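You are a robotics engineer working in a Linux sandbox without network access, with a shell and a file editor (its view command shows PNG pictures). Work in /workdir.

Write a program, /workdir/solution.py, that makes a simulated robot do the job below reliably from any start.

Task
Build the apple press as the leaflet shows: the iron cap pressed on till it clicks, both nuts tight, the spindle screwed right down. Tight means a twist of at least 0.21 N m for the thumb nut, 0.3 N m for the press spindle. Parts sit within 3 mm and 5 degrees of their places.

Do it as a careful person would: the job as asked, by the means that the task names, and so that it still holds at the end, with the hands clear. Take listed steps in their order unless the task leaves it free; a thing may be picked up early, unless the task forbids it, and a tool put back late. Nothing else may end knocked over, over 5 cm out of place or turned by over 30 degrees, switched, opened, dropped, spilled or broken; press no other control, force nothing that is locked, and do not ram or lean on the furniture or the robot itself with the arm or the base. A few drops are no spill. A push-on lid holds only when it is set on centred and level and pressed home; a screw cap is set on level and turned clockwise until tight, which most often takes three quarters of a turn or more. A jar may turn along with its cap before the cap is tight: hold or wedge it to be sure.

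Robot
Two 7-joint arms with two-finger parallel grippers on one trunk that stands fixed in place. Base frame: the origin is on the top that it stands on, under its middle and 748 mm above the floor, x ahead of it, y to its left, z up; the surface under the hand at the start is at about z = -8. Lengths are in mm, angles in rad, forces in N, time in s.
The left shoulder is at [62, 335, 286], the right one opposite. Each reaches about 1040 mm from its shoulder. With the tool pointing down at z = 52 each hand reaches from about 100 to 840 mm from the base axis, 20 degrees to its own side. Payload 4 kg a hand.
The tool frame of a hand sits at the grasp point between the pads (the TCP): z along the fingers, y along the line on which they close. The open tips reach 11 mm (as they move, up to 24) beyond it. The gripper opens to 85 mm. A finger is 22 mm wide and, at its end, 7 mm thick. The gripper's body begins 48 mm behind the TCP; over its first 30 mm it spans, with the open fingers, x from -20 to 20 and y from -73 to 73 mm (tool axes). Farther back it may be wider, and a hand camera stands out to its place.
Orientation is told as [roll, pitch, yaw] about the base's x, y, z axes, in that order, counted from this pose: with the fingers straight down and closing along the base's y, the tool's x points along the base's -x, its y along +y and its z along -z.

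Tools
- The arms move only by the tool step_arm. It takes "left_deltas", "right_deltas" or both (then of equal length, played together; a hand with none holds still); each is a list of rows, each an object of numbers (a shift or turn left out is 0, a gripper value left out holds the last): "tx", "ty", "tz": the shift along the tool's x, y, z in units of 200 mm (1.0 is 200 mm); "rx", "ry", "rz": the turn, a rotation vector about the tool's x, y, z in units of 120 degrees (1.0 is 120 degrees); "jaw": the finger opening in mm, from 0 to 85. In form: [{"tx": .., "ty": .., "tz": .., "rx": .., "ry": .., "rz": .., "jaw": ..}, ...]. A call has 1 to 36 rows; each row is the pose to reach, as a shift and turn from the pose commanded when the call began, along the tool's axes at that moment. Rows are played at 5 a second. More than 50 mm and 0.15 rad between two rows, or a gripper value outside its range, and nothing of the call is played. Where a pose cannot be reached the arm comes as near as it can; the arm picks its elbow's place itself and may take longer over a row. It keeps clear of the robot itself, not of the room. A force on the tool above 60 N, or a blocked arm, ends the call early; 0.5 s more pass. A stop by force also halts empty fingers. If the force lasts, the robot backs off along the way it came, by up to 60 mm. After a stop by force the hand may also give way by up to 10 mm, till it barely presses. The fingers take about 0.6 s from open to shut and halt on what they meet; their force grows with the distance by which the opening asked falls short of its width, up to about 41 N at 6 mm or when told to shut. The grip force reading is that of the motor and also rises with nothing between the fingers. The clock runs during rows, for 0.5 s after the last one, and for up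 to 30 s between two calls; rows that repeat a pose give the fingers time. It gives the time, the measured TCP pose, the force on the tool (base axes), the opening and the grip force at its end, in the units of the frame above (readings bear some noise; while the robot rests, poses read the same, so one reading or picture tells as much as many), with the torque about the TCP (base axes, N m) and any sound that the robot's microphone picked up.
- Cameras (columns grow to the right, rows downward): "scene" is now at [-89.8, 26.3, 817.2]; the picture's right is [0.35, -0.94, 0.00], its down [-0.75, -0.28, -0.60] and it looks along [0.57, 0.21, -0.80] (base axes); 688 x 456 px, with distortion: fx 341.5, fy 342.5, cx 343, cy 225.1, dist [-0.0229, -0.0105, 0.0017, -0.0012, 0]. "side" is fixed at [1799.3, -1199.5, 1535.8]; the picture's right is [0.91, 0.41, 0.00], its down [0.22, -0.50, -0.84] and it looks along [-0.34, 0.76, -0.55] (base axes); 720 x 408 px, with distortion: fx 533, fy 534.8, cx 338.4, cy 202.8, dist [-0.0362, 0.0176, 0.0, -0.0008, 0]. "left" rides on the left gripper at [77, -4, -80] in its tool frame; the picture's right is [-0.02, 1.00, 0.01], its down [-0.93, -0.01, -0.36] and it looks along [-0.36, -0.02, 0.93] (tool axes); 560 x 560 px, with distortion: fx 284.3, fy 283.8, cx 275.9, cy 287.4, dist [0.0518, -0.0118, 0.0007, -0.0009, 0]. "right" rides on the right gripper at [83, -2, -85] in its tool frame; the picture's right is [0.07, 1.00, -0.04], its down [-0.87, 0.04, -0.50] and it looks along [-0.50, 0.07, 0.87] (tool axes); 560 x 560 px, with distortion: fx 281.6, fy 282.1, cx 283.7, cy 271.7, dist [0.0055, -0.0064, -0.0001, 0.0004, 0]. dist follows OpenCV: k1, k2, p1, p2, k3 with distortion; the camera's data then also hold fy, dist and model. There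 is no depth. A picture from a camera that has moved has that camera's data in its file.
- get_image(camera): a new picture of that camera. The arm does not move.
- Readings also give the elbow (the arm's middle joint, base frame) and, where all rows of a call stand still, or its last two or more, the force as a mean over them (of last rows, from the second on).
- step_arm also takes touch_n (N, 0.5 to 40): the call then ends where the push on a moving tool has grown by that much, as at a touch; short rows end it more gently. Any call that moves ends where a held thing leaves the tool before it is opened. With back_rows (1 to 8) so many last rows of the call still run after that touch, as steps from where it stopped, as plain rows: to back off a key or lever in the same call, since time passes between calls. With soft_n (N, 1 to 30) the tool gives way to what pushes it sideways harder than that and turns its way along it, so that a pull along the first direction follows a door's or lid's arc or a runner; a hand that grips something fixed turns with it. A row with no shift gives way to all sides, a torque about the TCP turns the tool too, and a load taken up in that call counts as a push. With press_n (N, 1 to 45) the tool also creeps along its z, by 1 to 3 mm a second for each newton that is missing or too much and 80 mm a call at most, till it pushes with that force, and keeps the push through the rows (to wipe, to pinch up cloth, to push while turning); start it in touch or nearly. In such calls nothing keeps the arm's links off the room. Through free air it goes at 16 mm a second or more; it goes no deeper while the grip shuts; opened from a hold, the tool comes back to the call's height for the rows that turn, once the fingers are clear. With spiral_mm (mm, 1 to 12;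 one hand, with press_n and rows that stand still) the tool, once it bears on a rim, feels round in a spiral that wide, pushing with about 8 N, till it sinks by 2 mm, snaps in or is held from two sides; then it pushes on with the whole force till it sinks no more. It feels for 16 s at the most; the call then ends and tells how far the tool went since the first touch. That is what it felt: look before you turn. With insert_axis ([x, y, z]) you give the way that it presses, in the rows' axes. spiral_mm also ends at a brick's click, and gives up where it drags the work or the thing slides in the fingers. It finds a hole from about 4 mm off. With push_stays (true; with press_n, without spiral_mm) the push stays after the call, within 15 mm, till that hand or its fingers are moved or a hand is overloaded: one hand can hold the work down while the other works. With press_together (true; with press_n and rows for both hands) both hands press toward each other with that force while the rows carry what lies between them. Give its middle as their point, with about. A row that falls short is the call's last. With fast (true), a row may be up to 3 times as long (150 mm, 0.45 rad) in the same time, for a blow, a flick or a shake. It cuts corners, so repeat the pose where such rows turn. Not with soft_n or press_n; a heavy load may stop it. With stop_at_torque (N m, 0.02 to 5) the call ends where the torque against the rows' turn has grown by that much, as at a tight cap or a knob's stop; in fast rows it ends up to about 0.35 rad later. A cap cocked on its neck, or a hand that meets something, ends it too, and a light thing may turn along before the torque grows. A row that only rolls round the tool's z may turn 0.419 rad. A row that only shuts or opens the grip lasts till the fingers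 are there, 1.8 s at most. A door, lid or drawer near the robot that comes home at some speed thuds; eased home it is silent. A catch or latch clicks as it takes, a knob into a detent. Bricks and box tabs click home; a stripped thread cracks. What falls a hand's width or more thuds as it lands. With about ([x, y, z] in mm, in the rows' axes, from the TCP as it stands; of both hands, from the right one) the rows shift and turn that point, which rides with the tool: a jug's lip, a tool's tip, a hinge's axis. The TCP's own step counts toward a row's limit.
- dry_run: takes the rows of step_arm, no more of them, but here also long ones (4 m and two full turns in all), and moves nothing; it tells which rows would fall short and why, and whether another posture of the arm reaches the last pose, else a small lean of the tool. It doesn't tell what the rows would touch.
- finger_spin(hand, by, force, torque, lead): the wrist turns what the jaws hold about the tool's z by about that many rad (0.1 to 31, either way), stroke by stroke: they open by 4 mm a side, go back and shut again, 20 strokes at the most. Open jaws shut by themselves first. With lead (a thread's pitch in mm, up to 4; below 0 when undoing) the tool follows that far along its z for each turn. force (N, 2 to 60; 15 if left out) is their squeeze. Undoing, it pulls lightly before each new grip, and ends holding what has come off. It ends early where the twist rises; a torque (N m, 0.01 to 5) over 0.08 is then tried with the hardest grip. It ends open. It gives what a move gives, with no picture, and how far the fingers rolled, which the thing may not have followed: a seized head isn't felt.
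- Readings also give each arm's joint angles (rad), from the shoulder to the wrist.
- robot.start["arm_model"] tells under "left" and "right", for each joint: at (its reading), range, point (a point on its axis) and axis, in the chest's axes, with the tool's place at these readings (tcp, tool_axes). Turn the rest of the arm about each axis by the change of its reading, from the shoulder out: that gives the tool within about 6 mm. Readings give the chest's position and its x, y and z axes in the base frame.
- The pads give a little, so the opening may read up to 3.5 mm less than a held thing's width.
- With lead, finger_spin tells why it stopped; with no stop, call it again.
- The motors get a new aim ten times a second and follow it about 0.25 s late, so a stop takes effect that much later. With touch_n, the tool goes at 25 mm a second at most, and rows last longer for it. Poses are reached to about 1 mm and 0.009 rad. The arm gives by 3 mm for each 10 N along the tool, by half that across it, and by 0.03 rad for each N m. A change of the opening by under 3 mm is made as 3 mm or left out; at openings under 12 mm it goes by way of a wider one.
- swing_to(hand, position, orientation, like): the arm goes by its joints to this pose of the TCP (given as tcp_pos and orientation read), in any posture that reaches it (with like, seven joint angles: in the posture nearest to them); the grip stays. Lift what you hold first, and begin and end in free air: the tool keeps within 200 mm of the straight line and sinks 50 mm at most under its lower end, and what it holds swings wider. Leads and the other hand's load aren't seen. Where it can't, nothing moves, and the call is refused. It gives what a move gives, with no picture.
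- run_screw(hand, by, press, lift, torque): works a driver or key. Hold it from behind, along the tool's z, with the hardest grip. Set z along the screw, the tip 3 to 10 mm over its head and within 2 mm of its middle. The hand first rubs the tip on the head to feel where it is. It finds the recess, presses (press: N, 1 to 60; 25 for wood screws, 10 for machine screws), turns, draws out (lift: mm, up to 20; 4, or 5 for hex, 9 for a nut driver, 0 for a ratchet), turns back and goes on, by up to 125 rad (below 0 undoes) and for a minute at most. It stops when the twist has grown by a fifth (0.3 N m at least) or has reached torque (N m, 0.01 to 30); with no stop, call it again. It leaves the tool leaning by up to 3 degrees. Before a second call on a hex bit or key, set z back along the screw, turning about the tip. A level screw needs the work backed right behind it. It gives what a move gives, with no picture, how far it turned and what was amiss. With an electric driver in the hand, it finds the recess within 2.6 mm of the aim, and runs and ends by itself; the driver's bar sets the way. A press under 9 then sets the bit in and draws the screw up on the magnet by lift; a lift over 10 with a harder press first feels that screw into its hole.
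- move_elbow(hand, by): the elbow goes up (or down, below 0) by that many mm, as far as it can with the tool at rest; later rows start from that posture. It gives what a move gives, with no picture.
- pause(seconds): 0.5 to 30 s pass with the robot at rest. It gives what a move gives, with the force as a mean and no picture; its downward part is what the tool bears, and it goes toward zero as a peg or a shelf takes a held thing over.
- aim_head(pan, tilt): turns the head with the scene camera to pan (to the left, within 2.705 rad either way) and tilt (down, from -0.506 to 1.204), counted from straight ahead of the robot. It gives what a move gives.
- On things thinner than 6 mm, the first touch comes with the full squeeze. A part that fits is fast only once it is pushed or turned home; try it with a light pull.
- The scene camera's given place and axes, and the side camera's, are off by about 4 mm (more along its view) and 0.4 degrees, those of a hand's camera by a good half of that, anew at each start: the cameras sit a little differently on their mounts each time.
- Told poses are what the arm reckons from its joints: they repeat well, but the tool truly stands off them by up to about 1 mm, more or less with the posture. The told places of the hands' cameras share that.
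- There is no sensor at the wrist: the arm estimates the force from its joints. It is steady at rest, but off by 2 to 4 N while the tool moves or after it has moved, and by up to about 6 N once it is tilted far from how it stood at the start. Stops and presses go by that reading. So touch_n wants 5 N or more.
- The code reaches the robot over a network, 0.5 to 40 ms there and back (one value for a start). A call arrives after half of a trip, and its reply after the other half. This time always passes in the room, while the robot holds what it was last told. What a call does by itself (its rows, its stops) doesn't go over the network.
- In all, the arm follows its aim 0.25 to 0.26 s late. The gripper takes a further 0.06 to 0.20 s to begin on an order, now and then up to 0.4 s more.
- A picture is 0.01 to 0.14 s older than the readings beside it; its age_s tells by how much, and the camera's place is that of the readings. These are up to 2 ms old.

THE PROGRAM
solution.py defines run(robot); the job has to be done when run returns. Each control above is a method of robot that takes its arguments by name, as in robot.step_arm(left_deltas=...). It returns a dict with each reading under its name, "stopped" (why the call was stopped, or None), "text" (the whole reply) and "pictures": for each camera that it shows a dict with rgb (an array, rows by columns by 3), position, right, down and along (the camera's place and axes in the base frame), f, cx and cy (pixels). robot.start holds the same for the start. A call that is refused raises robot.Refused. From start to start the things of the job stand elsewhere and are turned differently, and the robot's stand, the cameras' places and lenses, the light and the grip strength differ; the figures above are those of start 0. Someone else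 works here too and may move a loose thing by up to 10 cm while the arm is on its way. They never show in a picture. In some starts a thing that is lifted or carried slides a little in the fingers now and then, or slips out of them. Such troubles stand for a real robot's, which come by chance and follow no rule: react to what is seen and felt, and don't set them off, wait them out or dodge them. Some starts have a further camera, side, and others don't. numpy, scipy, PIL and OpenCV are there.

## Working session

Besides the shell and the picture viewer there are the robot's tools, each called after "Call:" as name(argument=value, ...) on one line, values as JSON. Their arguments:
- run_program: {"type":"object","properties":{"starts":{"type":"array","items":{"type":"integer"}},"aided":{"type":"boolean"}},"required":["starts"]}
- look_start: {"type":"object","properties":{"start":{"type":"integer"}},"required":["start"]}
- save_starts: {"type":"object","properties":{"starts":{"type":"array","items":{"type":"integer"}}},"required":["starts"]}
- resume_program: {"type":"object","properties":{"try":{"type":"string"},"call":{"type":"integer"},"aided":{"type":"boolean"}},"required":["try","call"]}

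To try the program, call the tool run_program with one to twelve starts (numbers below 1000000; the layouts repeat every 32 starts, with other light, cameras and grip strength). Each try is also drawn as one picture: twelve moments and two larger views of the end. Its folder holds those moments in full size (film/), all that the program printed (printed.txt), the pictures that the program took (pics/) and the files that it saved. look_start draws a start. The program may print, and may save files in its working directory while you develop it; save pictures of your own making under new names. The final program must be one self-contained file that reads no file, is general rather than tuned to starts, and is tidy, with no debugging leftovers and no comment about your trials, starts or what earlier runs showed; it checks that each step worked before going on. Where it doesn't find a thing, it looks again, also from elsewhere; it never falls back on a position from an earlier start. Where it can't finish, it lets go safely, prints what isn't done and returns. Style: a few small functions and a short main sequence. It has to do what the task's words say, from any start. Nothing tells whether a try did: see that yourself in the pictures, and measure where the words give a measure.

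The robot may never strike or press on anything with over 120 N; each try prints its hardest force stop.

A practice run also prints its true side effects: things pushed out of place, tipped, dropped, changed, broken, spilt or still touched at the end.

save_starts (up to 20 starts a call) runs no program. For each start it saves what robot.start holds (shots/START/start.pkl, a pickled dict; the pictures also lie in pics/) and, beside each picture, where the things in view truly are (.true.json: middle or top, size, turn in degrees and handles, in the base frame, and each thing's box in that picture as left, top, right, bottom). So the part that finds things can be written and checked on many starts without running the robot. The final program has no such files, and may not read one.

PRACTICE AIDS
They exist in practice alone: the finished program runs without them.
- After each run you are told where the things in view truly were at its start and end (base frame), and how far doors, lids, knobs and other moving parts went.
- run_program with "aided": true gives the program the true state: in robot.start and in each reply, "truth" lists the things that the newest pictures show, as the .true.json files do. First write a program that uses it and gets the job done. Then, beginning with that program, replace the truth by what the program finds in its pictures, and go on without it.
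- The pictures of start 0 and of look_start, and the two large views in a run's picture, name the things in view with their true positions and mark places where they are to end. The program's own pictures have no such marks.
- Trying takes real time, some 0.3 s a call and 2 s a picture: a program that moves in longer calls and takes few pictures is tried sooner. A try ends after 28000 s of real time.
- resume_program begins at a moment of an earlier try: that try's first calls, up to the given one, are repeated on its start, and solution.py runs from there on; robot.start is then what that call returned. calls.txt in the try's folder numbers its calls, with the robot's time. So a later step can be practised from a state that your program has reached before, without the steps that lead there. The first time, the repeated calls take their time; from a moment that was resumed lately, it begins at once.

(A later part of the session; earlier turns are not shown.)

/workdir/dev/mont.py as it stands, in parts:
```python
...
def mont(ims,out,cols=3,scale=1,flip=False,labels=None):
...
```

```bash
cd /workdir && cat src/g_main.py dev/hooks.py dev/S.py dev/t15.py dev/t20.py dev/lg.sh dev/stats.py dev/crop.py dev/mont.py dev/truth.py dev/state.py dev/mkstate.py dev/x6.py; nproc; ls runs
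```

```text
# ---------------------------------------------------------------- the job

def leaflet(bench):
    """The parts and their seats, in the leaflet's order."""
    across = turn(Z * PI / 2)
    sockets = [bench.press @ turn(Z * k * PI / 5) @ shift(SOCKET * bench.size, 0, FLOOR * bench.size) @ across
               for k in (5, 4, 6, 3, 7, 2, 8, 1, 9, 0)]
    return [("sieve", Seat(bench.spot(GROOVE, 0, FLOOR) @ across, 20)),
            ("ring", Seat(bench.spot(z=FLOOR), 20)),
            *(("stave", Seat(socket, 20)) for socket in sockets),
            ("hoop", Seat(bench.spot(z=129), 14, 7)),
            ("plunger", Seat(bench.spot(z=37), 110)),
            ("cap", Seat(bench.spot(z=144), 10, 6)),
            ("beam", Seat(bench.spot(z=SHOULDER) @ across, 28)),
            *(("nut", Seat(bench.spot(0, y, 188), 14, 11.5, 0.21)) for y in (POST, -POST)),
            ("spindle", Seat(bench.spot(z=158.6), 37, 29, 0.3))]


def fit_part(bench, kind, seat):
    """Takes a loose part of this kind to its seat, putting it down on the way if it needs another grip."""
    for _ in range(5):
        parts = [part for part in bench.parts if part.kind == kind and not part.built_in]
        if not parts:
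            raise Failed(f"no loose {kind} is to be seen")
        parts.sort(key=lambda part: norm(part.middle() - bench.press[:3, 3]))
        move, last = next_move(bench, parts, seat)
        print("==", kind, move.arm.side, round(slant(move.part.pose @ move.grip.pose) / DEG), round(slant(move.grip.pose) / DEG), round(move.grip.cost), last)
        pick(bench, move)
        bench.arm.heard_click = False
        place = put(bench, move.seat)
        try:
            if move.seat.twist:
                screw_down(bench, place, move.seat.twist)
        finally:
            release(bench)
        if last:
            if kind == "cap":
                click_on(bench, move.part)
            confirm(bench, move.part, place)
            bench.move_press(place @ inv(move.seat.pose) @ bench.press)
            move.part.built_in = True
            return
        study(bench, move.part)
    raise Failed(f"the {kind} cannot be brought to its place")


def let_go(bench):
    """Puts back what the hand still holds, and draws the hand away."""
    arm = bench.arm
    if bench.held and arm.opening > 1:
        try:
            put(bench, Seat(bench.held.pose, 30, 8))
        except Failed:
            arm.lift(min(bench.press[2, 3] + 30 - arm.pose[2, 3], 0), 5, touch_n=8)
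        release(bench)
    else:
        bench.held = None
        arm.slide(hover(arm.pose), 12)


def do_step(bench, number):
    """Does one step of the leaflet.  After a mishap it frees the hand, looks again and tries anew."""
    for attempt in itertools.count(1):
        try:
            if attempt > 1:
                look_again(bench, attempt)
            return fit_part(bench, *leaflet(bench)[number])
        except (Failed, bench.robot.Refused) as mishap:
            print("!! MISHAP", number, attempt, repr(mishap), bench.arm.reply["time_s"], extra(bench.arm.reply))
            let_go(bench)
            if attempt == 3:
                raise


def run(robot):
    bench, done = Bench(robot), 0
    try:
        take_stock(bench, find_press(bench) + bench.look_round())
        for done in range(len(leaflet(bench))):
            do_step(bench, done)
        print("The press is built.")
    except (Failed, robot.Refused) as mishap:
        rest = dict.fromkeys(kind for kind, _ in leaflet(bench)[done:]) if bench.press is not None else SHAPES
        print(f"Not done: {', '.join(rest)} ({mishap}).")
    bench.park(bench.arm)
# ---- dev hooks
import pickle, time
np.set_printoptions(suppress=True, linewidth=170, precision=2)
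def vec(p): return (between(np.eye(4), p) * [1, 1, 1, 57.3, 57.3, 57.3]).round(2)
NAMES = {"oak stave": "stave", "drain ring": "ring", "spout sieve": "sieve", "basket hoop": "hoop", "wooden plunger": "plunger", "cross beam": "beam", "iron cap": "cap"}
def truth_parts(things, size):
    out = []
    for t in things:
        if t["name"] in NAMES:
            out.append(Part(NAMES[t["name"]], shift(*t["centre"][:2], t["foot_top_z"][0]) @ turn(Z * t["yaw"] * DEG), size))
    return out
def extra(r): return [l for l in r["text"].split("\n") if not l.startswith(("left_", "right_", "chest", "head", "time", "left joints", "right joints"))]
def say(arm, tag, goal=None):
    r = arm.reply
    print(f"{r['time_s']:6.1f} {tag}", "" if goal is None else (between(goal, arm.pose) * [1, 1, 1, 57.3, 57.3, 57.3]).round(2), "f", arm.force, "t", arm.torque, "o", arm.opening, r[arm.side + "_gripper_force"], extra(r))
def log(*a): print("      ", *[(round(float(x[0]), 2), x[1]) if isinstance(x, tuple) else x for x in a])
_init = View.__init__
def _keep(self, picture, mount_error=np.eye(4), hand=None):
    _init(self, picture, mount_error, hand); self.picture = picture
View.__init__ = _keep
def pack(v): return dict(picture=v.picture, pose=v.pose, hand=v.hand and vars(v.hand))
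_dumps = []
def dump(b, views):
    _dumps.append(1)
    if len(_dumps) < 4 and "FakeRobot" not in globals():
        pickle.dump(dict(press=b.press, board=b.board, size=b.size, views=[pack(v) for v in views], errors=[a.mount_error for a in b.arms], parts=[(p.kind, p.pose, p.built_in) for p in b.parts]), open("survey.pkl" if len(_dumps) == 1 else f"survey{len(_dumps)}.pkl", "wb"))
_note = Arm.note
_events = []
def _n(self, reply):
    r = _note(self, reply)
    for l in extra(r):
        if any(w in l for w in ("heard", "leant", "blocked", "left the", "leaves", "slid", "60 N")) and reply is not self.robot.start:
            print("  **", r["time_s"], l); _events.append((r["time_s"], l[:50]))
    return r
Arm.note = _n
if "run" in globals():
    _run, _print, _mis = run, print, []
    def print(*a, **k):
        if a and a[0] == "!! MISHAP": _mis.append(a[1:5])
        _print(*a, **k)
    def run(robot):
        t = time.time()
        try: _run(robot)
        finally: _print(" " * 2500); _print("SUMMARY", _mis, _events, "cpu", round(time.process_time()), "real", round(time.time() - t))
import glob,sys,time,pickle
sys.path.insert(0,'/workdir/dev')
for _f in sorted(glob.glob('/workdir/src/*.py')): exec(compile(open(_f).read(),_f,'exec'))
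from geo import load
from mont import mont
from truth import truth,start
np.set_printoptions(suppress=True,linewidth=170,precision=2)
def overlay(view,shapes,size=300,blockers=None,pad=10,full=False):
    E=np.vstack([view.edges_of(s,blockers) for s in shapes]); uv=view.pixels(E[:,:3])
    if full or not len(uv): lo=np.zeros(2); k=size/view.size.max()
    else: lo=uv.min(0)-pad; k=size/(uv.max(0)+pad-lo).max()
    im=cv2.warpAffine(np.clip(view.image[:,:,::-1],0,255).astype(np.uint8),np.array([[k,0,-k*lo[0]],[0,k,-k*lo[1]]]),(size,size),flags=cv2.INTER_CUBIC)
    for a in np.round((uv-lo)*k).astype(int):
        if k>1.5: cv2.circle(im,tuple(a),1,(255,0,0),-1)
        else: im[min(a[1],size-1),min(a[0],size-1)]=(255,60,0)
    return im
del run
exec(open('/workdir/dev/hooks.py').read())
def unpack(d):
    v=View(d['picture']); v.pose=d['pose']; v.hand=d['hand'] and Shape(**d['hand']); return v
class FakeRobot:
    def __init__(s,n): s.start=start(n%32)
def bench_of(run):
    n=int(run.rstrip('/').split('start')[-1]); d=pickle.load(open(f'/workdir/runs/{run}/survey.pkl','rb'))
    b=Bench(FakeRobot(n)); b.press,b.size,b.views=d['press'],d['size'],[unpack(v) for v in d['views']]; b.n=n
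    b.board=d.get('board',b.press); b.saved=d.get('parts')
    return b
import json
from PIL import Image
def pic(run,n):
    f=glob.glob(f'/workdir/runs/{run}/pics/{int(n):03d}_*.png')[0]
    d=json.load(open(f[:-3]+'json')); d['rgb']=np.array(Image.open(f).convert('RGB'))
    return View(d,pickle.load(open(f'/workdir/runs/{run}/survey.pkl','rb'))['errors']['right' in f])
# offline dry run of the planner
from S import *
from multiprocessing import Pool
cv2.setNumThreads(1)
def one(r):
    b=bench_of(r); b.parts=[Part(k,p,b.size) for k,p in pickle.load(open(f'../runs/{r}/parts.pkl','rb'))]; b.arms[0].calibrated=True
    out=[r[4:]]; t0=time.process_time()
    for kind,seat in leaflet(b):
        for n in range(4):
            P=sorted((p for p in b.parts if p.kind==kind and not p.built_in),key=lambda p:norm(p.pose[:3,3]-seat.pose[:3,3]))
            if not P: out.append(kind+':MISSING'); break
            t=time.process_time()
            try: m,last=next_move(b,P,seat)
            except Failed as e: out.append(kind+':FAIL'); P[0].pose=seat.pose; P[0].built_in=True; break
            s0,s1=round(slant(m.part.pose@m.grip.pose)/DEG),round(slant(m.seat.pose@m.grip.pose)/DEG); t=time.process_time()-t
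            out.append(kind[:2]+m.arm.side[0].upper()+(f'{s0}/{s1}' if max(s0,s1)>4 else '')+(f'c{m.grip.cost:.0f}' if m.grip.cost else '')+('' if last else '>')+(f'({t:.0f}s)' if t>5 else ''))
            b.arm=m.arm; m.arm.calibrated=True; m.part.pose=m.seat.pose
            if last: m.part.built_in=True; break
    return ' '.join(out)+f' {time.process_time()-t0:.0f}s'
runs=sys.argv[1:] or [r.split('/')[2] for r in sorted(glob.glob('../runs/01[01]_*/parts.pkl'))]
for r in Pool(2).imap(one,runs): print(r,flush=True)
from S import *
from multiprocessing import Pool
import io,contextlib
cv2.setNumThreads(1)
def one(r):
    b=bench_of(r); f=io.StringIO(); t=time.process_time()
    with contextlib.redirect_stdout(f): take_stock(b,b.views)
    pickle.dump([(p.kind,p.pose) for p in b.parts],open(f'../runs/{r}/parts.pkl','wb'))
    T=truth_parts(truth(b.n%32),b.size)
    err=[(q.kind,round(e,1)) for q in T for e in [min([norm((q.middle()-p.middle())[:2]) for p in b.parts if p.kind==q.kind] or [999])] if e>3]
    return r[4:]+f' n={len(b.parts)} '+' '.join(l.split()[1][:3]+l.split()[2][1:] for l in f.getvalue().splitlines())+f' {err} {time.process_time()-t:.0f}s'
for r in Pool(2).imap(one,sys.argv[1:]): print(r.replace('np.float64',''),flush=True)
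#!/bin/bash
# lg.sh RUN PATTERN [lines]
grep -m1 -A${3:-40} -- "$2" /workdir/runs/$1/printed.txt | sed 's/  */ /g; s/; the commanded pose[^]]*//; s/\[ /[/g; s/ \]/]/g' | cut -c1-${4:-260} | grep -v '^ *$'
import sys,re,glob,collections,numpy as np
num=lambda s:[float(x) for x in re.findall(r'-?\d+\.?\d*',s)]
S=collections.defaultdict(list)
for f in sorted(sum((glob.glob(f'/workdir/runs/{a}*/printed.txt') for a in sys.argv[1:]),[])):
    out=[]; kind=None
    for l in open(f):
        w=l.split()
        if not w: continue
        if w[0]=='==': kind=w[1]; side=w[2][0]
        elif w[0]=='hold':
            v=num(l); S[kind,'hold'].append(v[6])
            if np.linalg.norm(v[:3])>1.5 or np.linalg.norm(v[3:6])>1.5: out.append(f"{kind}{side.upper()} x{v[0]:.1f} z{v[2]:.1f} r{v[4]:.1f} ({v[6]}/{v[7]})")
        elif w[0] in('pregrasp','host','seated'): S[kind,w[0]].append(num(l)[6])
        elif len(w)>1 and w[1]=='spiral': out.append(kind+side.upper()+':spiral')
        elif w[0]=='probe': out.append(kind+side.upper()+':probe')
    print(f.split('/')[3][4:],'; '.join(out))
for t in ('pregrasp','hold','host','seated'):
    print(t,' '.join(f"{k[0]} {' '.join('%.2f'%x for x in sorted(v)[:2])}~{np.median(v):.2f}".replace('0.','.') for k,v in S.items() if k[1]==t))
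import sys,cv2
sys.path.insert(0,'/workdir/dev')
from mont import mont
import glob
run=sys.argv[1]; x0,y0,x1,y1=map(int,sys.argv[2].split(',')); k=float(sys.argv[3])
fs=[glob.glob(f'/workdir/runs/{run}/pics/{int(n):03d}_*.png')[0] for n in sys.argv[4:]]
mont([cv2.imread(f)[y0:y1,x0:x1] for f in fs],'/workdir/view/a.png',4,k,labels=[f.split('/')[-1] for f in fs])
import sys,cv2,numpy as np
def mont(ims,out,cols=3,scale=1,flip=False,labels=None):
    L=[]
    for i,im in enumerate(ims):
        lab=labels[i] if labels else None
        if isinstance(im,str):
            lab=lab or '/'.join(im.split('/')[-3::2]); im=cv2.imread(im)
        if flip: im=im[::-1,::-1]
        im=cv2.resize(im,None,fx=scale,fy=scale,interpolation=cv2.INTER_CUBIC if scale>1 else cv2.INTER_AREA)
        if lab:
            cv2.putText(im,lab,(4,14),0,.45,(0,0,0),3); cv2.putText(im,lab,(4,14),0,.45,(255,255,255),1)
        L.append(im)
    h=max(i.shape[0] for i in L); w=max(i.shape[1] for i in L)
    cols=min(cols,len(L))
    W=np.zeros((h*((len(L)+cols-1)//cols),w*cols,3),np.uint8)
    for k,i in enumerate(L): W[k//cols*h:k//cols*h+i.shape[0],k%cols*w:k%cols*w+i.shape[1]]=i
    cv2.imwrite(out,W)
if __name__=='__main__':
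    mont(sys.argv[5:],sys.argv[1],int(sys.argv[2]),float(sys.argv[3]),sys.argv[4]=='1')
import json,glob,pickle
def truth(s):
    out={}
    for f in glob.glob(f'/workdir/shots/{s}/pics/*.true.json'):
        for t in json.load(open(f))['things']:
            out[(t['name'],tuple(t.get('centre',t.get('top'))))]={k:v for k,v in t.items() if k!='box'}
    return list(out.values())
def start(s): return pickle.load(open(f'/workdir/shots/{s}/start.pkl','rb'))
if __name__=='__main__':
    import sys
    for s in map(int,sys.argv[1:]):
        d=start(s)
        print('==',s,d['left_tcp_pos'],d['right_tcp_pos'],d['head pan, tilt'],list(d['pictures']))
        for t in truth(s):
            print('  ',*t.values())
STATE = {'press': [[0.99569, -0.09275, 0.0, 475.41309], [0.09275, 0.99569, 0.0, 262.22952], [0.0, 0.0, 1.0, 3.43928], [0.0, 0.0, 0.0, 1.0]], 'size': 0.9708958403757182, 'errors': [[[0.99999, 0.00436, -0.00146, 1.89553], [-0.00435, 0.99998, 0.00355, 1.97207], [0.00148, -0.00354, 0.99999, -1.40222], [0.0, 0.0, 0.0, 1.0]], [[1.0, 0.0, 0.0, 0.0], [0.0, 1.0, 0.0, 0.0], [0.0, 0.0, 1.0, 0.0], [0.0, 0.0, 0.0, 1.0]]], 'parts': [('stave', [[0.08908, 0.99602, -0.00397, 527.75549], [-0.99602, 0.08908, -0.00109, 267.12597], [-0.00073, 0.00406, 0.99999, 30.69967], [0.0, 0.0, 0.0, 1.0]], True), ('stave', [[0.92233, -0.3864, -0.00014, 495.97075], [0.3864, 0.92233, -0.00312, 214.69469], [0.00133, 0.00283, 1.0, 30.72889], [0.0, 0.0, 0.0, 1.0]], True), ('stave', [[0.97611, 0.21726, -0.00091, 486.93374], [-0.21726, 0.97611, -0.00016, 313.37086], [0.00086, 0.00035, 1.0, 30.75595], [0.0, 0.0, 0.0, 1.0]], True), ('stave', [[0.91776, -0.39713, -0.00189, 454.68894], [0.39713, 0.91776, 0.00078, 310.32071], [0.00142, -0.00147, 1.0, 30.74201], [0.0, 0.0, 0.0, 1.0]], True), ('stave', [[0.09397, 0.99557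, 7e-05, 423.30436], [-0.99557, 0.09397, 0.00132, 257.39082], [0.0013, -0.00019, 1.0, 30.74906], [0.0, 0.0, 0.0, 1.0]], True), ('stave', [[0.51465, -0.8574, -0.00034, 520.37406], [0.85739, 0.51465, -0.00303, 235.55999], [0.00277, 0.00126, 1.0, 30.80729], [0.0, 0.0, 0.0, 1.0]], True), ('stave', [[-0.6519, -0.7583, -0.00125, 514.89379], [0.7583, -0.65189, -0.00455, 296.82602], [0.00264, -0.00391, 0.99999, 30.81604], [0.0, 0.0, 0.0, 1.0]], True), ('stave', [[0.97485, 0.22286, -0.001, 463.90154], [-0.22286, 0.97485, -0.00217, 210.98107], [0.00049, 0.00234, 1.0, 30.69755], [0.0, 0.0, 0.0, 1.0]], True), ('stave', [[0.65732, 0.75361, 0.00038, 436.3286], [-0.75361, 0.65732, -0.00249, 227.80531], [-0.00213, 0.00135, 1.0, 30.67906], [0.0, 0.0, 0.0, 1.0]], True), ('stave', [[0.52704, -0.84983, 0.00494, 430.32342], [0.84984, 0.52704, -0.00179, 289.04503], [-0.00108, 0.00514, 0.99999, 30.7381], [0.0, 0.0, 0.0, 1.0]], True), ('ring', [[-0.66032, -0.75098, 0.00128, 476.68919], [0.75098, -0.66032, 0.00183, 261.58312], [-0.00053, 0.00217, 1.0, 30.53149], [0.0, 0.0, 0.0, 1.0]], True), ('sieve', [[-0.0927, -0.99569, 0.00238, 560.61135], [0.99569, -0.0927, -0.00038, 270.09381], [0.0006, 0.00233, 1.0, 30.71316], [0.0, 0.0, 0.0, 1.0]], True), ('hoop', [[-0.09273, -0.99569, -0.00092, 475.12331], [0.99569, -0.09273, 0.00012, 262.54265], [-0.00021, -0.0009, 1.0, 128.74411], [0.0, 0.0, 0.0, 1.0]], True), ('plunger', [[-0.99569, 0.09266, 0.00425, 476.06911], [-0.09268, -0.99569, -0.00268, 262.23437], [0.00399, -0.00306, 0.99999, 39.2163], [0.0, 0.0, 0.0, 1.0]], True), ('beam', [[0.09804, 0.99518, -0.00079, 476.04038], [-0.99518, 0.09805, 0.00119, 261.93806], [0.00126, 0.00067, 1.0, 172.3766], [0.0, 0.0, 0.0, 1.0]], True), ('cap', [[0.97561, 0.21951, 0.00122, 475.50421], [-0.21951, 0.97561, -0.00054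, 261.54515], [-0.00131, 0.00026, 1.0, 143.215], [0.0, 0.0, 0.0, 1.0]], True), ('nut', [[0.99572, -0.09228, 0.00424, 626.66245], [0.09211, 0.99527, 0.03079, 158.34073], [-0.00706, -0.03026, 0.99952, 3.49593], [0.0, 0.0, 0.0, 1.0]], False), ('nut', [[-0.3959, -0.9183, 0.0, 466.76823], [0.9183, -0.3959, 0.0, 355.0338], [0.0, 0.0, 1.0, 185.9677], [0.0, 0.0, 0.0, 1.0]], True), ('spindle', [[0.15124, -0.09998, 0.98343, 450.30277], [0.97732, 0.16428, -0.1336, 682.56748], [-0.1482, 0.98133, 0.12256, -2.50707], [0.0, 0.0, 0.0, 1.0]], False)]}

ARMS = [('left', [60.0, 330.0, 285.7], [[-0.019863352301363067, -0.9313175425613829, -0.3636661685567938, 77.82026106328658], [0.999737045658602, -0.014332976177875417, -0.01789986959992494, -4.800000000000011], [0.01145804403734755, -0.3639260923749642, 0.9313573495256947, -79.77786013702001], [0.0, 0.0, 0.0, 1.0]]), ('right', [60.0, -330.0, 285.7], [[0.06928333722601644, -0.8656394140641167, -0.49585100988256386, 83.00305849948683], [0.9969231570039201, 0.04181210462325193, 0.066302088476243, -3.0169984638334597], [-0.03666112671704732, -0.49891898413039626, 0.8658728596405649, -85.79999999999995], [0.0, 0.0, 0.0, 1.0]])]

def restore(robot):
    def init(self, robot, side):
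        _, shoulder, mount = ARMS[side == "right"]
        self.robot, self.side, self.shoulder, self.mount = robot, side, np.array(shoulder), np.array(mount)
        self.mount_error = np.array(STATE["errors"][side == "right"]); self.calibrated = not np.allclose(self.mount_error, np.eye(4))
        self.note(robot.start); self.jaw = 0 if robot.start[side + "_gripper_force"] > 20 else min(self.opening, 85)
    Arm.__init__ = init
    b = Bench(robot); b.press, b.size = np.array(STATE["press"]), STATE["size"]
    for k, p, built in STATE["parts"]:
        b.parts.append(Part(k, np.array(p), b.size)); b.parts[-1].built_in = built
    return b
def save(b):
    print("STATE", repr(dict(press=b.press.round(5).tolist(), size=float(b.size), errors=[a.mount_error.round(5).tolist() for a in b.arms], parts=[(p.kind, p.pose.round(5).tolist(), p.built_in) for p in b.parts])), file=open("state.txt", "w"))

import sys,pickle
run=sys.argv[1]; n=int(run.split('start')[1]); d=pickle.load(open(f'/workdir/shots/{n%32}/start.pkl','rb'))
sys.path.insert(0,'/workdir/dev')
from S import *
b=Bench(FakeRobot(n))
print("STATE =",open(f'/workdir/runs/{run}/state.txt').read()[6:])
print("ARMS =",[(a.side,a.shoulder.tolist(),a.mount.tolist()) for a in b.arms])
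print('''
def restore(robot):
    def init(self, robot, side):
        _, shoulder, mount = ARMS[side == "right"]
        self.robot, self.side, self.shoulder, self.mount = robot, side, np.array(shoulder), np.array(mount)
        self.mount_error = np.array(STATE["errors"][side == "right"]); self.calibrated = not np.allclose(self.mount_error, np.eye(4))
        self.note(robot.start); self.jaw = 0 if robot.start[side + "_gripper_force"] > 20 else min(self.opening, 85)
    Arm.__init__ = init
    b = Bench(robot); b.press, b.size = np.array(STATE["press"]), STATE["size"]
    for k, p, built in STATE["parts"]:
        b.parts.append(Part(k, np.array(p), b.size)); b.parts[-1].built_in = built
    return b
def save(b):
    print("STATE", repr(dict(press=b.press.round(5).tolist(), size=float(b.size), errors=[a.mount_error.round(5).tolist() for a in b.arms], parts=[(p.kind, p.pose.round(5).tolist(), p.built_in) for p in b.parts])), file=open("state.txt", "w"))
''')
def run(robot):
    b = restore(robot); a = b.arm; a.straighten()
    for kind, seat in leaflet(b)[-2:]:
        last = False
        while not last:
            move, last = next_move(b, [p for p in b.parts if p.kind == kind and not p.built_in], seat); part = move.part
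            print("==", kind, move.arm.side, round(slant(move.grip.pose) / DEG), move.grip.cost)
            pick(b, move); place = put(b, move.seat)
            if last: a.view(); save(b); screw_down(b, move, place)
            release(b, move.grip.free); part.built_in = last
            m = part.middle(); views = [a.view()] + [b.look(m, m + o) for o in ((110, 60, 170), (-60, -110, 170))]
            pose = fit(part.shape, part.pose, views, (3, 3, 3, .1, .1, .2), b.things(part), shift(*m), (7, 4, 2))
            log("after", vec(inv(part.pose) @ pose), vec(inv(place) @ pose), support(part.shape.at(pose), views, b.things(part))); part.pose = pose
    a.lift(60)
2
003_start0
004_start0
005_start0
006_start0
007_start0
008_start0
009_start0
010_start0
010_start13
010_start2
011_start1
011_start14
011_start16
011_start21
011_start23
011_start28
011_start29
011_start5
011_start6
011_start7
012_start0
013_start0
014_start0
015_start0
016_start0
017_start0
018_start0
019_start32
019_start33
019_start34
019_start35
019_start36
019_start39
```

View /workdir/start0/pics/000_scene.png

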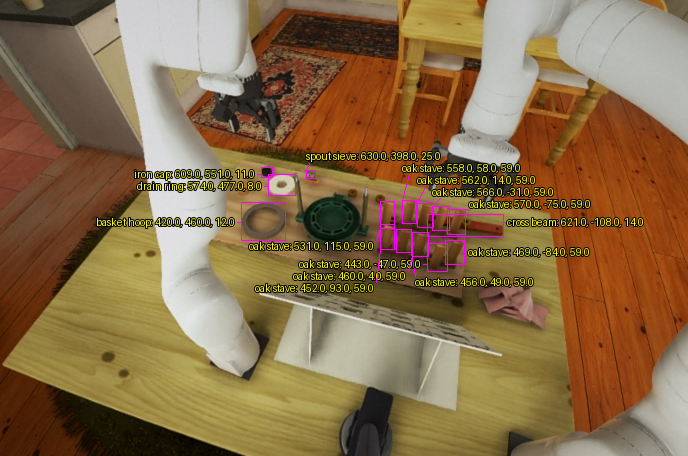

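```bash
cd /workdir && dev/lg.sh 019_start33 "== spindle" 70 220; echo ------; dev/lg.sh 019_start35 "== spindle" 70 220
```

```text
== spindle left 6 90 7 False
 pregrasp [1.29 -1.28 -1.01 -1.25 -0.66 -0.54] (0.46, 137)
1045.4 at [-0.12 -0.12 0.1 0.07 0.18 -0.05] f [-1.2 0.6 0.7] t [-0.05 -0.27 0.13] o 28.4 0.0 []
1046.3 shut 11.2 [-0.02 -0.02 0.9 0.07 0.18 -0.05] f [0.2 0.9 0.2] t [-0.1 -0.23 0.06] o 10.4 38.5 []
 ** 1048.0 stopped in row 7 (left hand): the held thing left the tool
1048.0 lift f [-0.1 0.2 0.] t [-0.03 0.01 -0.12] o 0.0 27.5 ['stopped in row 7 (left hand): the held thing left the tool]
!! MISHAP 18 1 Failed('the spindle did not come up') 1048.0 ['stopped in row 7 (left hand): the held thing left the tool]
 gone spindle 0.35 [523.52 598.33 20.2]
 found spindle 0.35 [559. 548. 17. 38. -104. -112.]
== spindle left 5 90 7 False
 elbow 57 6
 pregrasp [2.71 -0.36 -0.08 -0.37 -1.56 -0.69] (0.47, 143)
1137.4 at [0.5 0.28 0.09 0.17 -0.04 0.02] f [1.3 -0.3 1.4] t [-0.11 0.09 0.06] o 28.1 0.1 []
1138.7 shut 11.2 [0.2 0.18 0.49 0.3 -0.02 0.01] f [0.6 -0.2 1.5] t [-0.15 0.01 0.01] o 10.4 39.1 []
 ** 1142.3 stopped in row 6 (left hand): the held thing left the tool
!! MISHAP 18 2 Failed('stopped in row 6 (left hand): the held thing left the tool]
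 gone spindle 0.08 [522.89 595.85 20.43]
 found spindle 0.41 [578. 485. 17. 16. -110. -111.]
== spindle left 29 60 3 False
 pregrasp [-0.85 -0.19 -0.53 -0.39 -0.55 0.02] (0.43, 101)
1220.4 at [-0.35 -0.34 0.16 -0.06 0.22 -0.39] f [1.4 -0.7 3.] t [0.31 0.01 -0.03] o 28.1 0.0 []
1221.5 shut 11.2 [-0.45 -0.44 0.36 -0.09 0.15 -0.31] f [1.2 -1.1 3.8] t [0.34 0.04 -0.08] o 11.2 38.9 []
 hold [-2.5 0.03 3.31 -0.01 -3.17 0.03] 0.32 0.27
!! MISHAP 18 3 Failed('the spindle does not show in the fingers') 1232.3 []
 hold [-2.94 -0.07 3.32 0.01 -3.39 -0.02] 0.36 0.31
 host [-0.07 0.12 -0.11 -0. -0.02 -0.] (0.46, 67)
 down [-0.18 -2.48 -0.32 -0.1 0.1 -0.38] [2.8 -0.9 2.]
Not done: spindle (the spindle does not show in the fingers).
SUMMARY [(18, 1, "Failed('the spindle did not come up')", 1048.0), (18, 2, "Failed('stopped in row 6 (left hand): the held thing left the tool] [(573.4, 'heard: snap'), (1048.0, 'stopped in row 7 (left hand): the held th
------
== spindle left 11 90 6 False
 pregrasp [-0.48 -0.97 1.88 -0.81 0.5 1.09] (0.26, 133)
!! MISHAP 18 1 Failed('the spindle is no longer where it was') 1312.7 []
 gone spindle 0.22 [504.8 562.28 9.7]
 found spindle 0.37 [561. 540. 10. 60. -78. -92.]
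== spindle left 12 75 3 False
 pregrasp [-0.69 -0.82 -0.26 -0.76 -0.2 0.12] (0.54, 141)
1396.7 at [-0.55 -0.14 -0.1 0.14 -0. -0.1] f [-0.6 1.5 0.5] t [-0.27 -0.13 0.15] o 27.6 0.0 []
1397.8 shut 11.1 [-0.75 0.56 0.7 0.14 -0. -0.1] f [-1.3 0.7 0.3] t [-0.2 -0.26 0.09] o 11.3 31.9 []
 hold [0.47 -0.26 3.05 0.05 -3.84 0.03] 0.57 0.28
 host [-0.26 0.23 0.13 0. 0. -0.17] (0.3, 182)
 down [0.4 0.08 26.61 -0.17 0.37 -0.12] [0.4 1.5 1.4]
 ** 1424.5 stopped in row 4 (left hand): the held thing left the tool
1424.5 spiral f [-0.5 0.8 2.2] t [0.11 0.15 -0.31] o 0.0 25.5 ['the left tool went since the first touch: [-0.9, 3.2, -4.6]', 'stopped in row 4 (left hand): the held thing left the tool]
 down [1.48 3.96 21.53 0. 0.04 0.37]
 hold [0.24 -0.05 0.44 0. -0.27 -0.04] 0.11 0.11
!! MISHAP 18 2 Failed('the spindle does not show in the fingers') 1425.8 []
 gone spindle 0.05 [504.51 562.27 15.96]
 found spindle 0.38 [496. 523. 10. 79. 33. 23.]
== spindle left 13 75 3 False
 pregrasp [0.6 -0.62 -0.87 -0.77 0.16 0.96] (0.57, 141)
1504.6 at [0.18 0.23 0.01 0.1 0.13 -0.12] f [-0.3 1. 2.2] t [-0.19 -0.17 0.19] o 28.1 0.0 []
1505.7 shut 11.1 [0.18 0.13 0.21 0.1 0.13 0.4] f [0.7 1.8 2.] t [-0.26 -0.06 0.17] o 11.3 31.4 []
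 hold [-0.17 -0.32 5.61 0.08 -3.35 -0.04] 0.56 0.14
 host [0.19 0.3 0.24 0. 0. -0.17] (0.33, 185)
 down [0.36 0.07 25.3 -0.38 0.15 -0.27] [-0.7 0.6 3.1]
 ** 1528.8 stopped in row 4 (left hand): the held thing left the tool
1528.8 spiral f [1.4 -0.7 2.1] t [-0.07 0.18 -0.36] o 0.0 25.5 ['the left tool went since the first touch: [3.1, -0.2, -4.7]', 'stopped in row 4 (left hand): the held thing left the tool]
 down [3.89 -0.57 20.22 0.02 0.16 0.76]
 hold [-0.19 -0.08 0.13 0.01 0.02 -0.06] 0.17 0.17
!! MISHAP 18 3 Failed('the spindle does not show in the fingers') 1530.1 []
Not done: spindle (the spindle does not show in the fingers).
SUMMARY [(1, 1, "Failed('the ring does not show in the fingers')", 192.6), (14, 1, "Failed('the fingers missed the cap')", 634.3), (18, 1, "Failed('the spindle is no longer where it was')", 1312.7), (18, 2, "Failed('the 
```

```bash
cd /workdir && ls runs/019_start33/pics | grep png | tail -4; ls runs/019_start35/pics | grep png | tail -18 | tr '\n' ' '; grep -n "get_image" runs/019_start35/calls.txt | tail -30 | head -4; tail -3 runs/019_start35/calls.txt | cut -c1-200; grep -h -A8 "== spindle" runs/01[4-8]_start0/printed.txt | grep -v stroke | sed 's/  */ /g' | cut -c1-150 | head -30
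```

```text
680_left.png
685_left.png
693_left.png
697_left.png
713_left.png 718_left.png 729_left.png 736_left.png 743_left.png 746_left.png 748_left.png 750_left.png 752_left.png 756_left.png 758_left.png 760_left.png 763_left.png 765_left.png 767_left.png 770_left.png 782_left.png 789_left.png 634:634 1304.0 s get_image
636:636 1312.7 s get_image
639:639 1317.8 s get_image
643:643 1324.0 s get_image
738 1534.3 s step_arm
739 1535.4 s step_arm
740 1537.1 s step_arm
== spindle left 75 2.333333333333333
 pregrasp [ 0.21 1. 0.29 0.79 0.84 -0.3 ] (0.53, 140)
 962.9 at [-0.02 -0.63 -0.75 0.17 0.17 -0.14] f [0. 0. 0.3] t [ 0.24 -0.05 0.13] o 26.4 0.0 []
 964.1 shut 9.7 [-0.02 -0.43 -0.45 0.17 0.17 0.31] f [-0.4 0.5 1.6] t [ 0.14 -0.13 0.12] o 11.2 40.9 []
 hold [ 0.39 1.08 0.48 0.09 -0.43 -0.17] 0.49 0.49
 host [ 0.05 1.13 -0.14 0. 0. 0. ] (0.68, 26)
 down [-5.49 6.4 32.77 1.95 1.82 -0.18] [ 2.4 -0.3 -3.5]
 994.0 spiral f [ 3.9 -0.7 3.7] t [0.54 0.36 0.34] o 11.2 40.9 ['the left tool went since the first touch: [-0.3, 0.6, -0.4]', 'the left forearm leant
 down [-8.91 9.34 29.02 1.43 1.94 -1.6 ]
--
== spindle left 0 0.0
 pregrasp [-0.81 -0.44 0.03 -0.07 0.9 0.4 ] (0.1, 102)
Traceback (most recent call last):
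 File "solution.py", line 1218, in run
 pick(b, move); place = put(b, move.seat)
--
== spindle left 75 2.333333333333333
 pregrasp [ 0.5 1.13 0.42 0.85 0.95 -0.4 ] (0.54, 140)
 996.3 at [-0.43 -0.33 -0.48 -0.39 -0.1 0.15] f [-0.4 0.2 1.1] t [0.12 0. 0.13] o 26.4 0.1 []
 997.5 shut 9.7 [-0.33 -0.33 -0.38 -0.39 -0.1 0.15] f [ 0.1 -0.1 1.2] t [ 0.17 -0.02 0.11] o 11.2 41.2 []
 hold [-0.5 1.87 1.65 -0.62 0.25 0.03] 0.53 0.52
 host [ 0.05 1.24 -0.15 0. 0. 0. ] (0.7, 26)
 down [-0.31 0.32 29.88 0.01 0.22 0.02] [ 3.2 -1.1 -3.2]
1021.8 spiral f [ 2.9 -0.2 -3.5] t [0.56 0.51 0.21] o 11.2 40.6 ['the left tool went since the first touch: [0.1, -1.7, -28.9]', 'stopped in row 4 (le
 down [-0.55 2.04 0.8 -0.01 1.13 -0.26]
--
```

```bash
cd /workdir && python3 - <<'E'
import sys,cv2
sys.path.insert(0,'dev')
from mont import mont
fs=['runs/019_start33/pics/685_left.png','runs/019_start33/pics/693_left.png','runs/019_start35/pics/770_left.png','runs/019_start35/pics/782_left.png']
mont([cv2.imread(f)[60:520,50:510] for f in fs],'view/a.png',4,1,labels=[f[14:] for f in fs])
E
```

```text
(no output)
```

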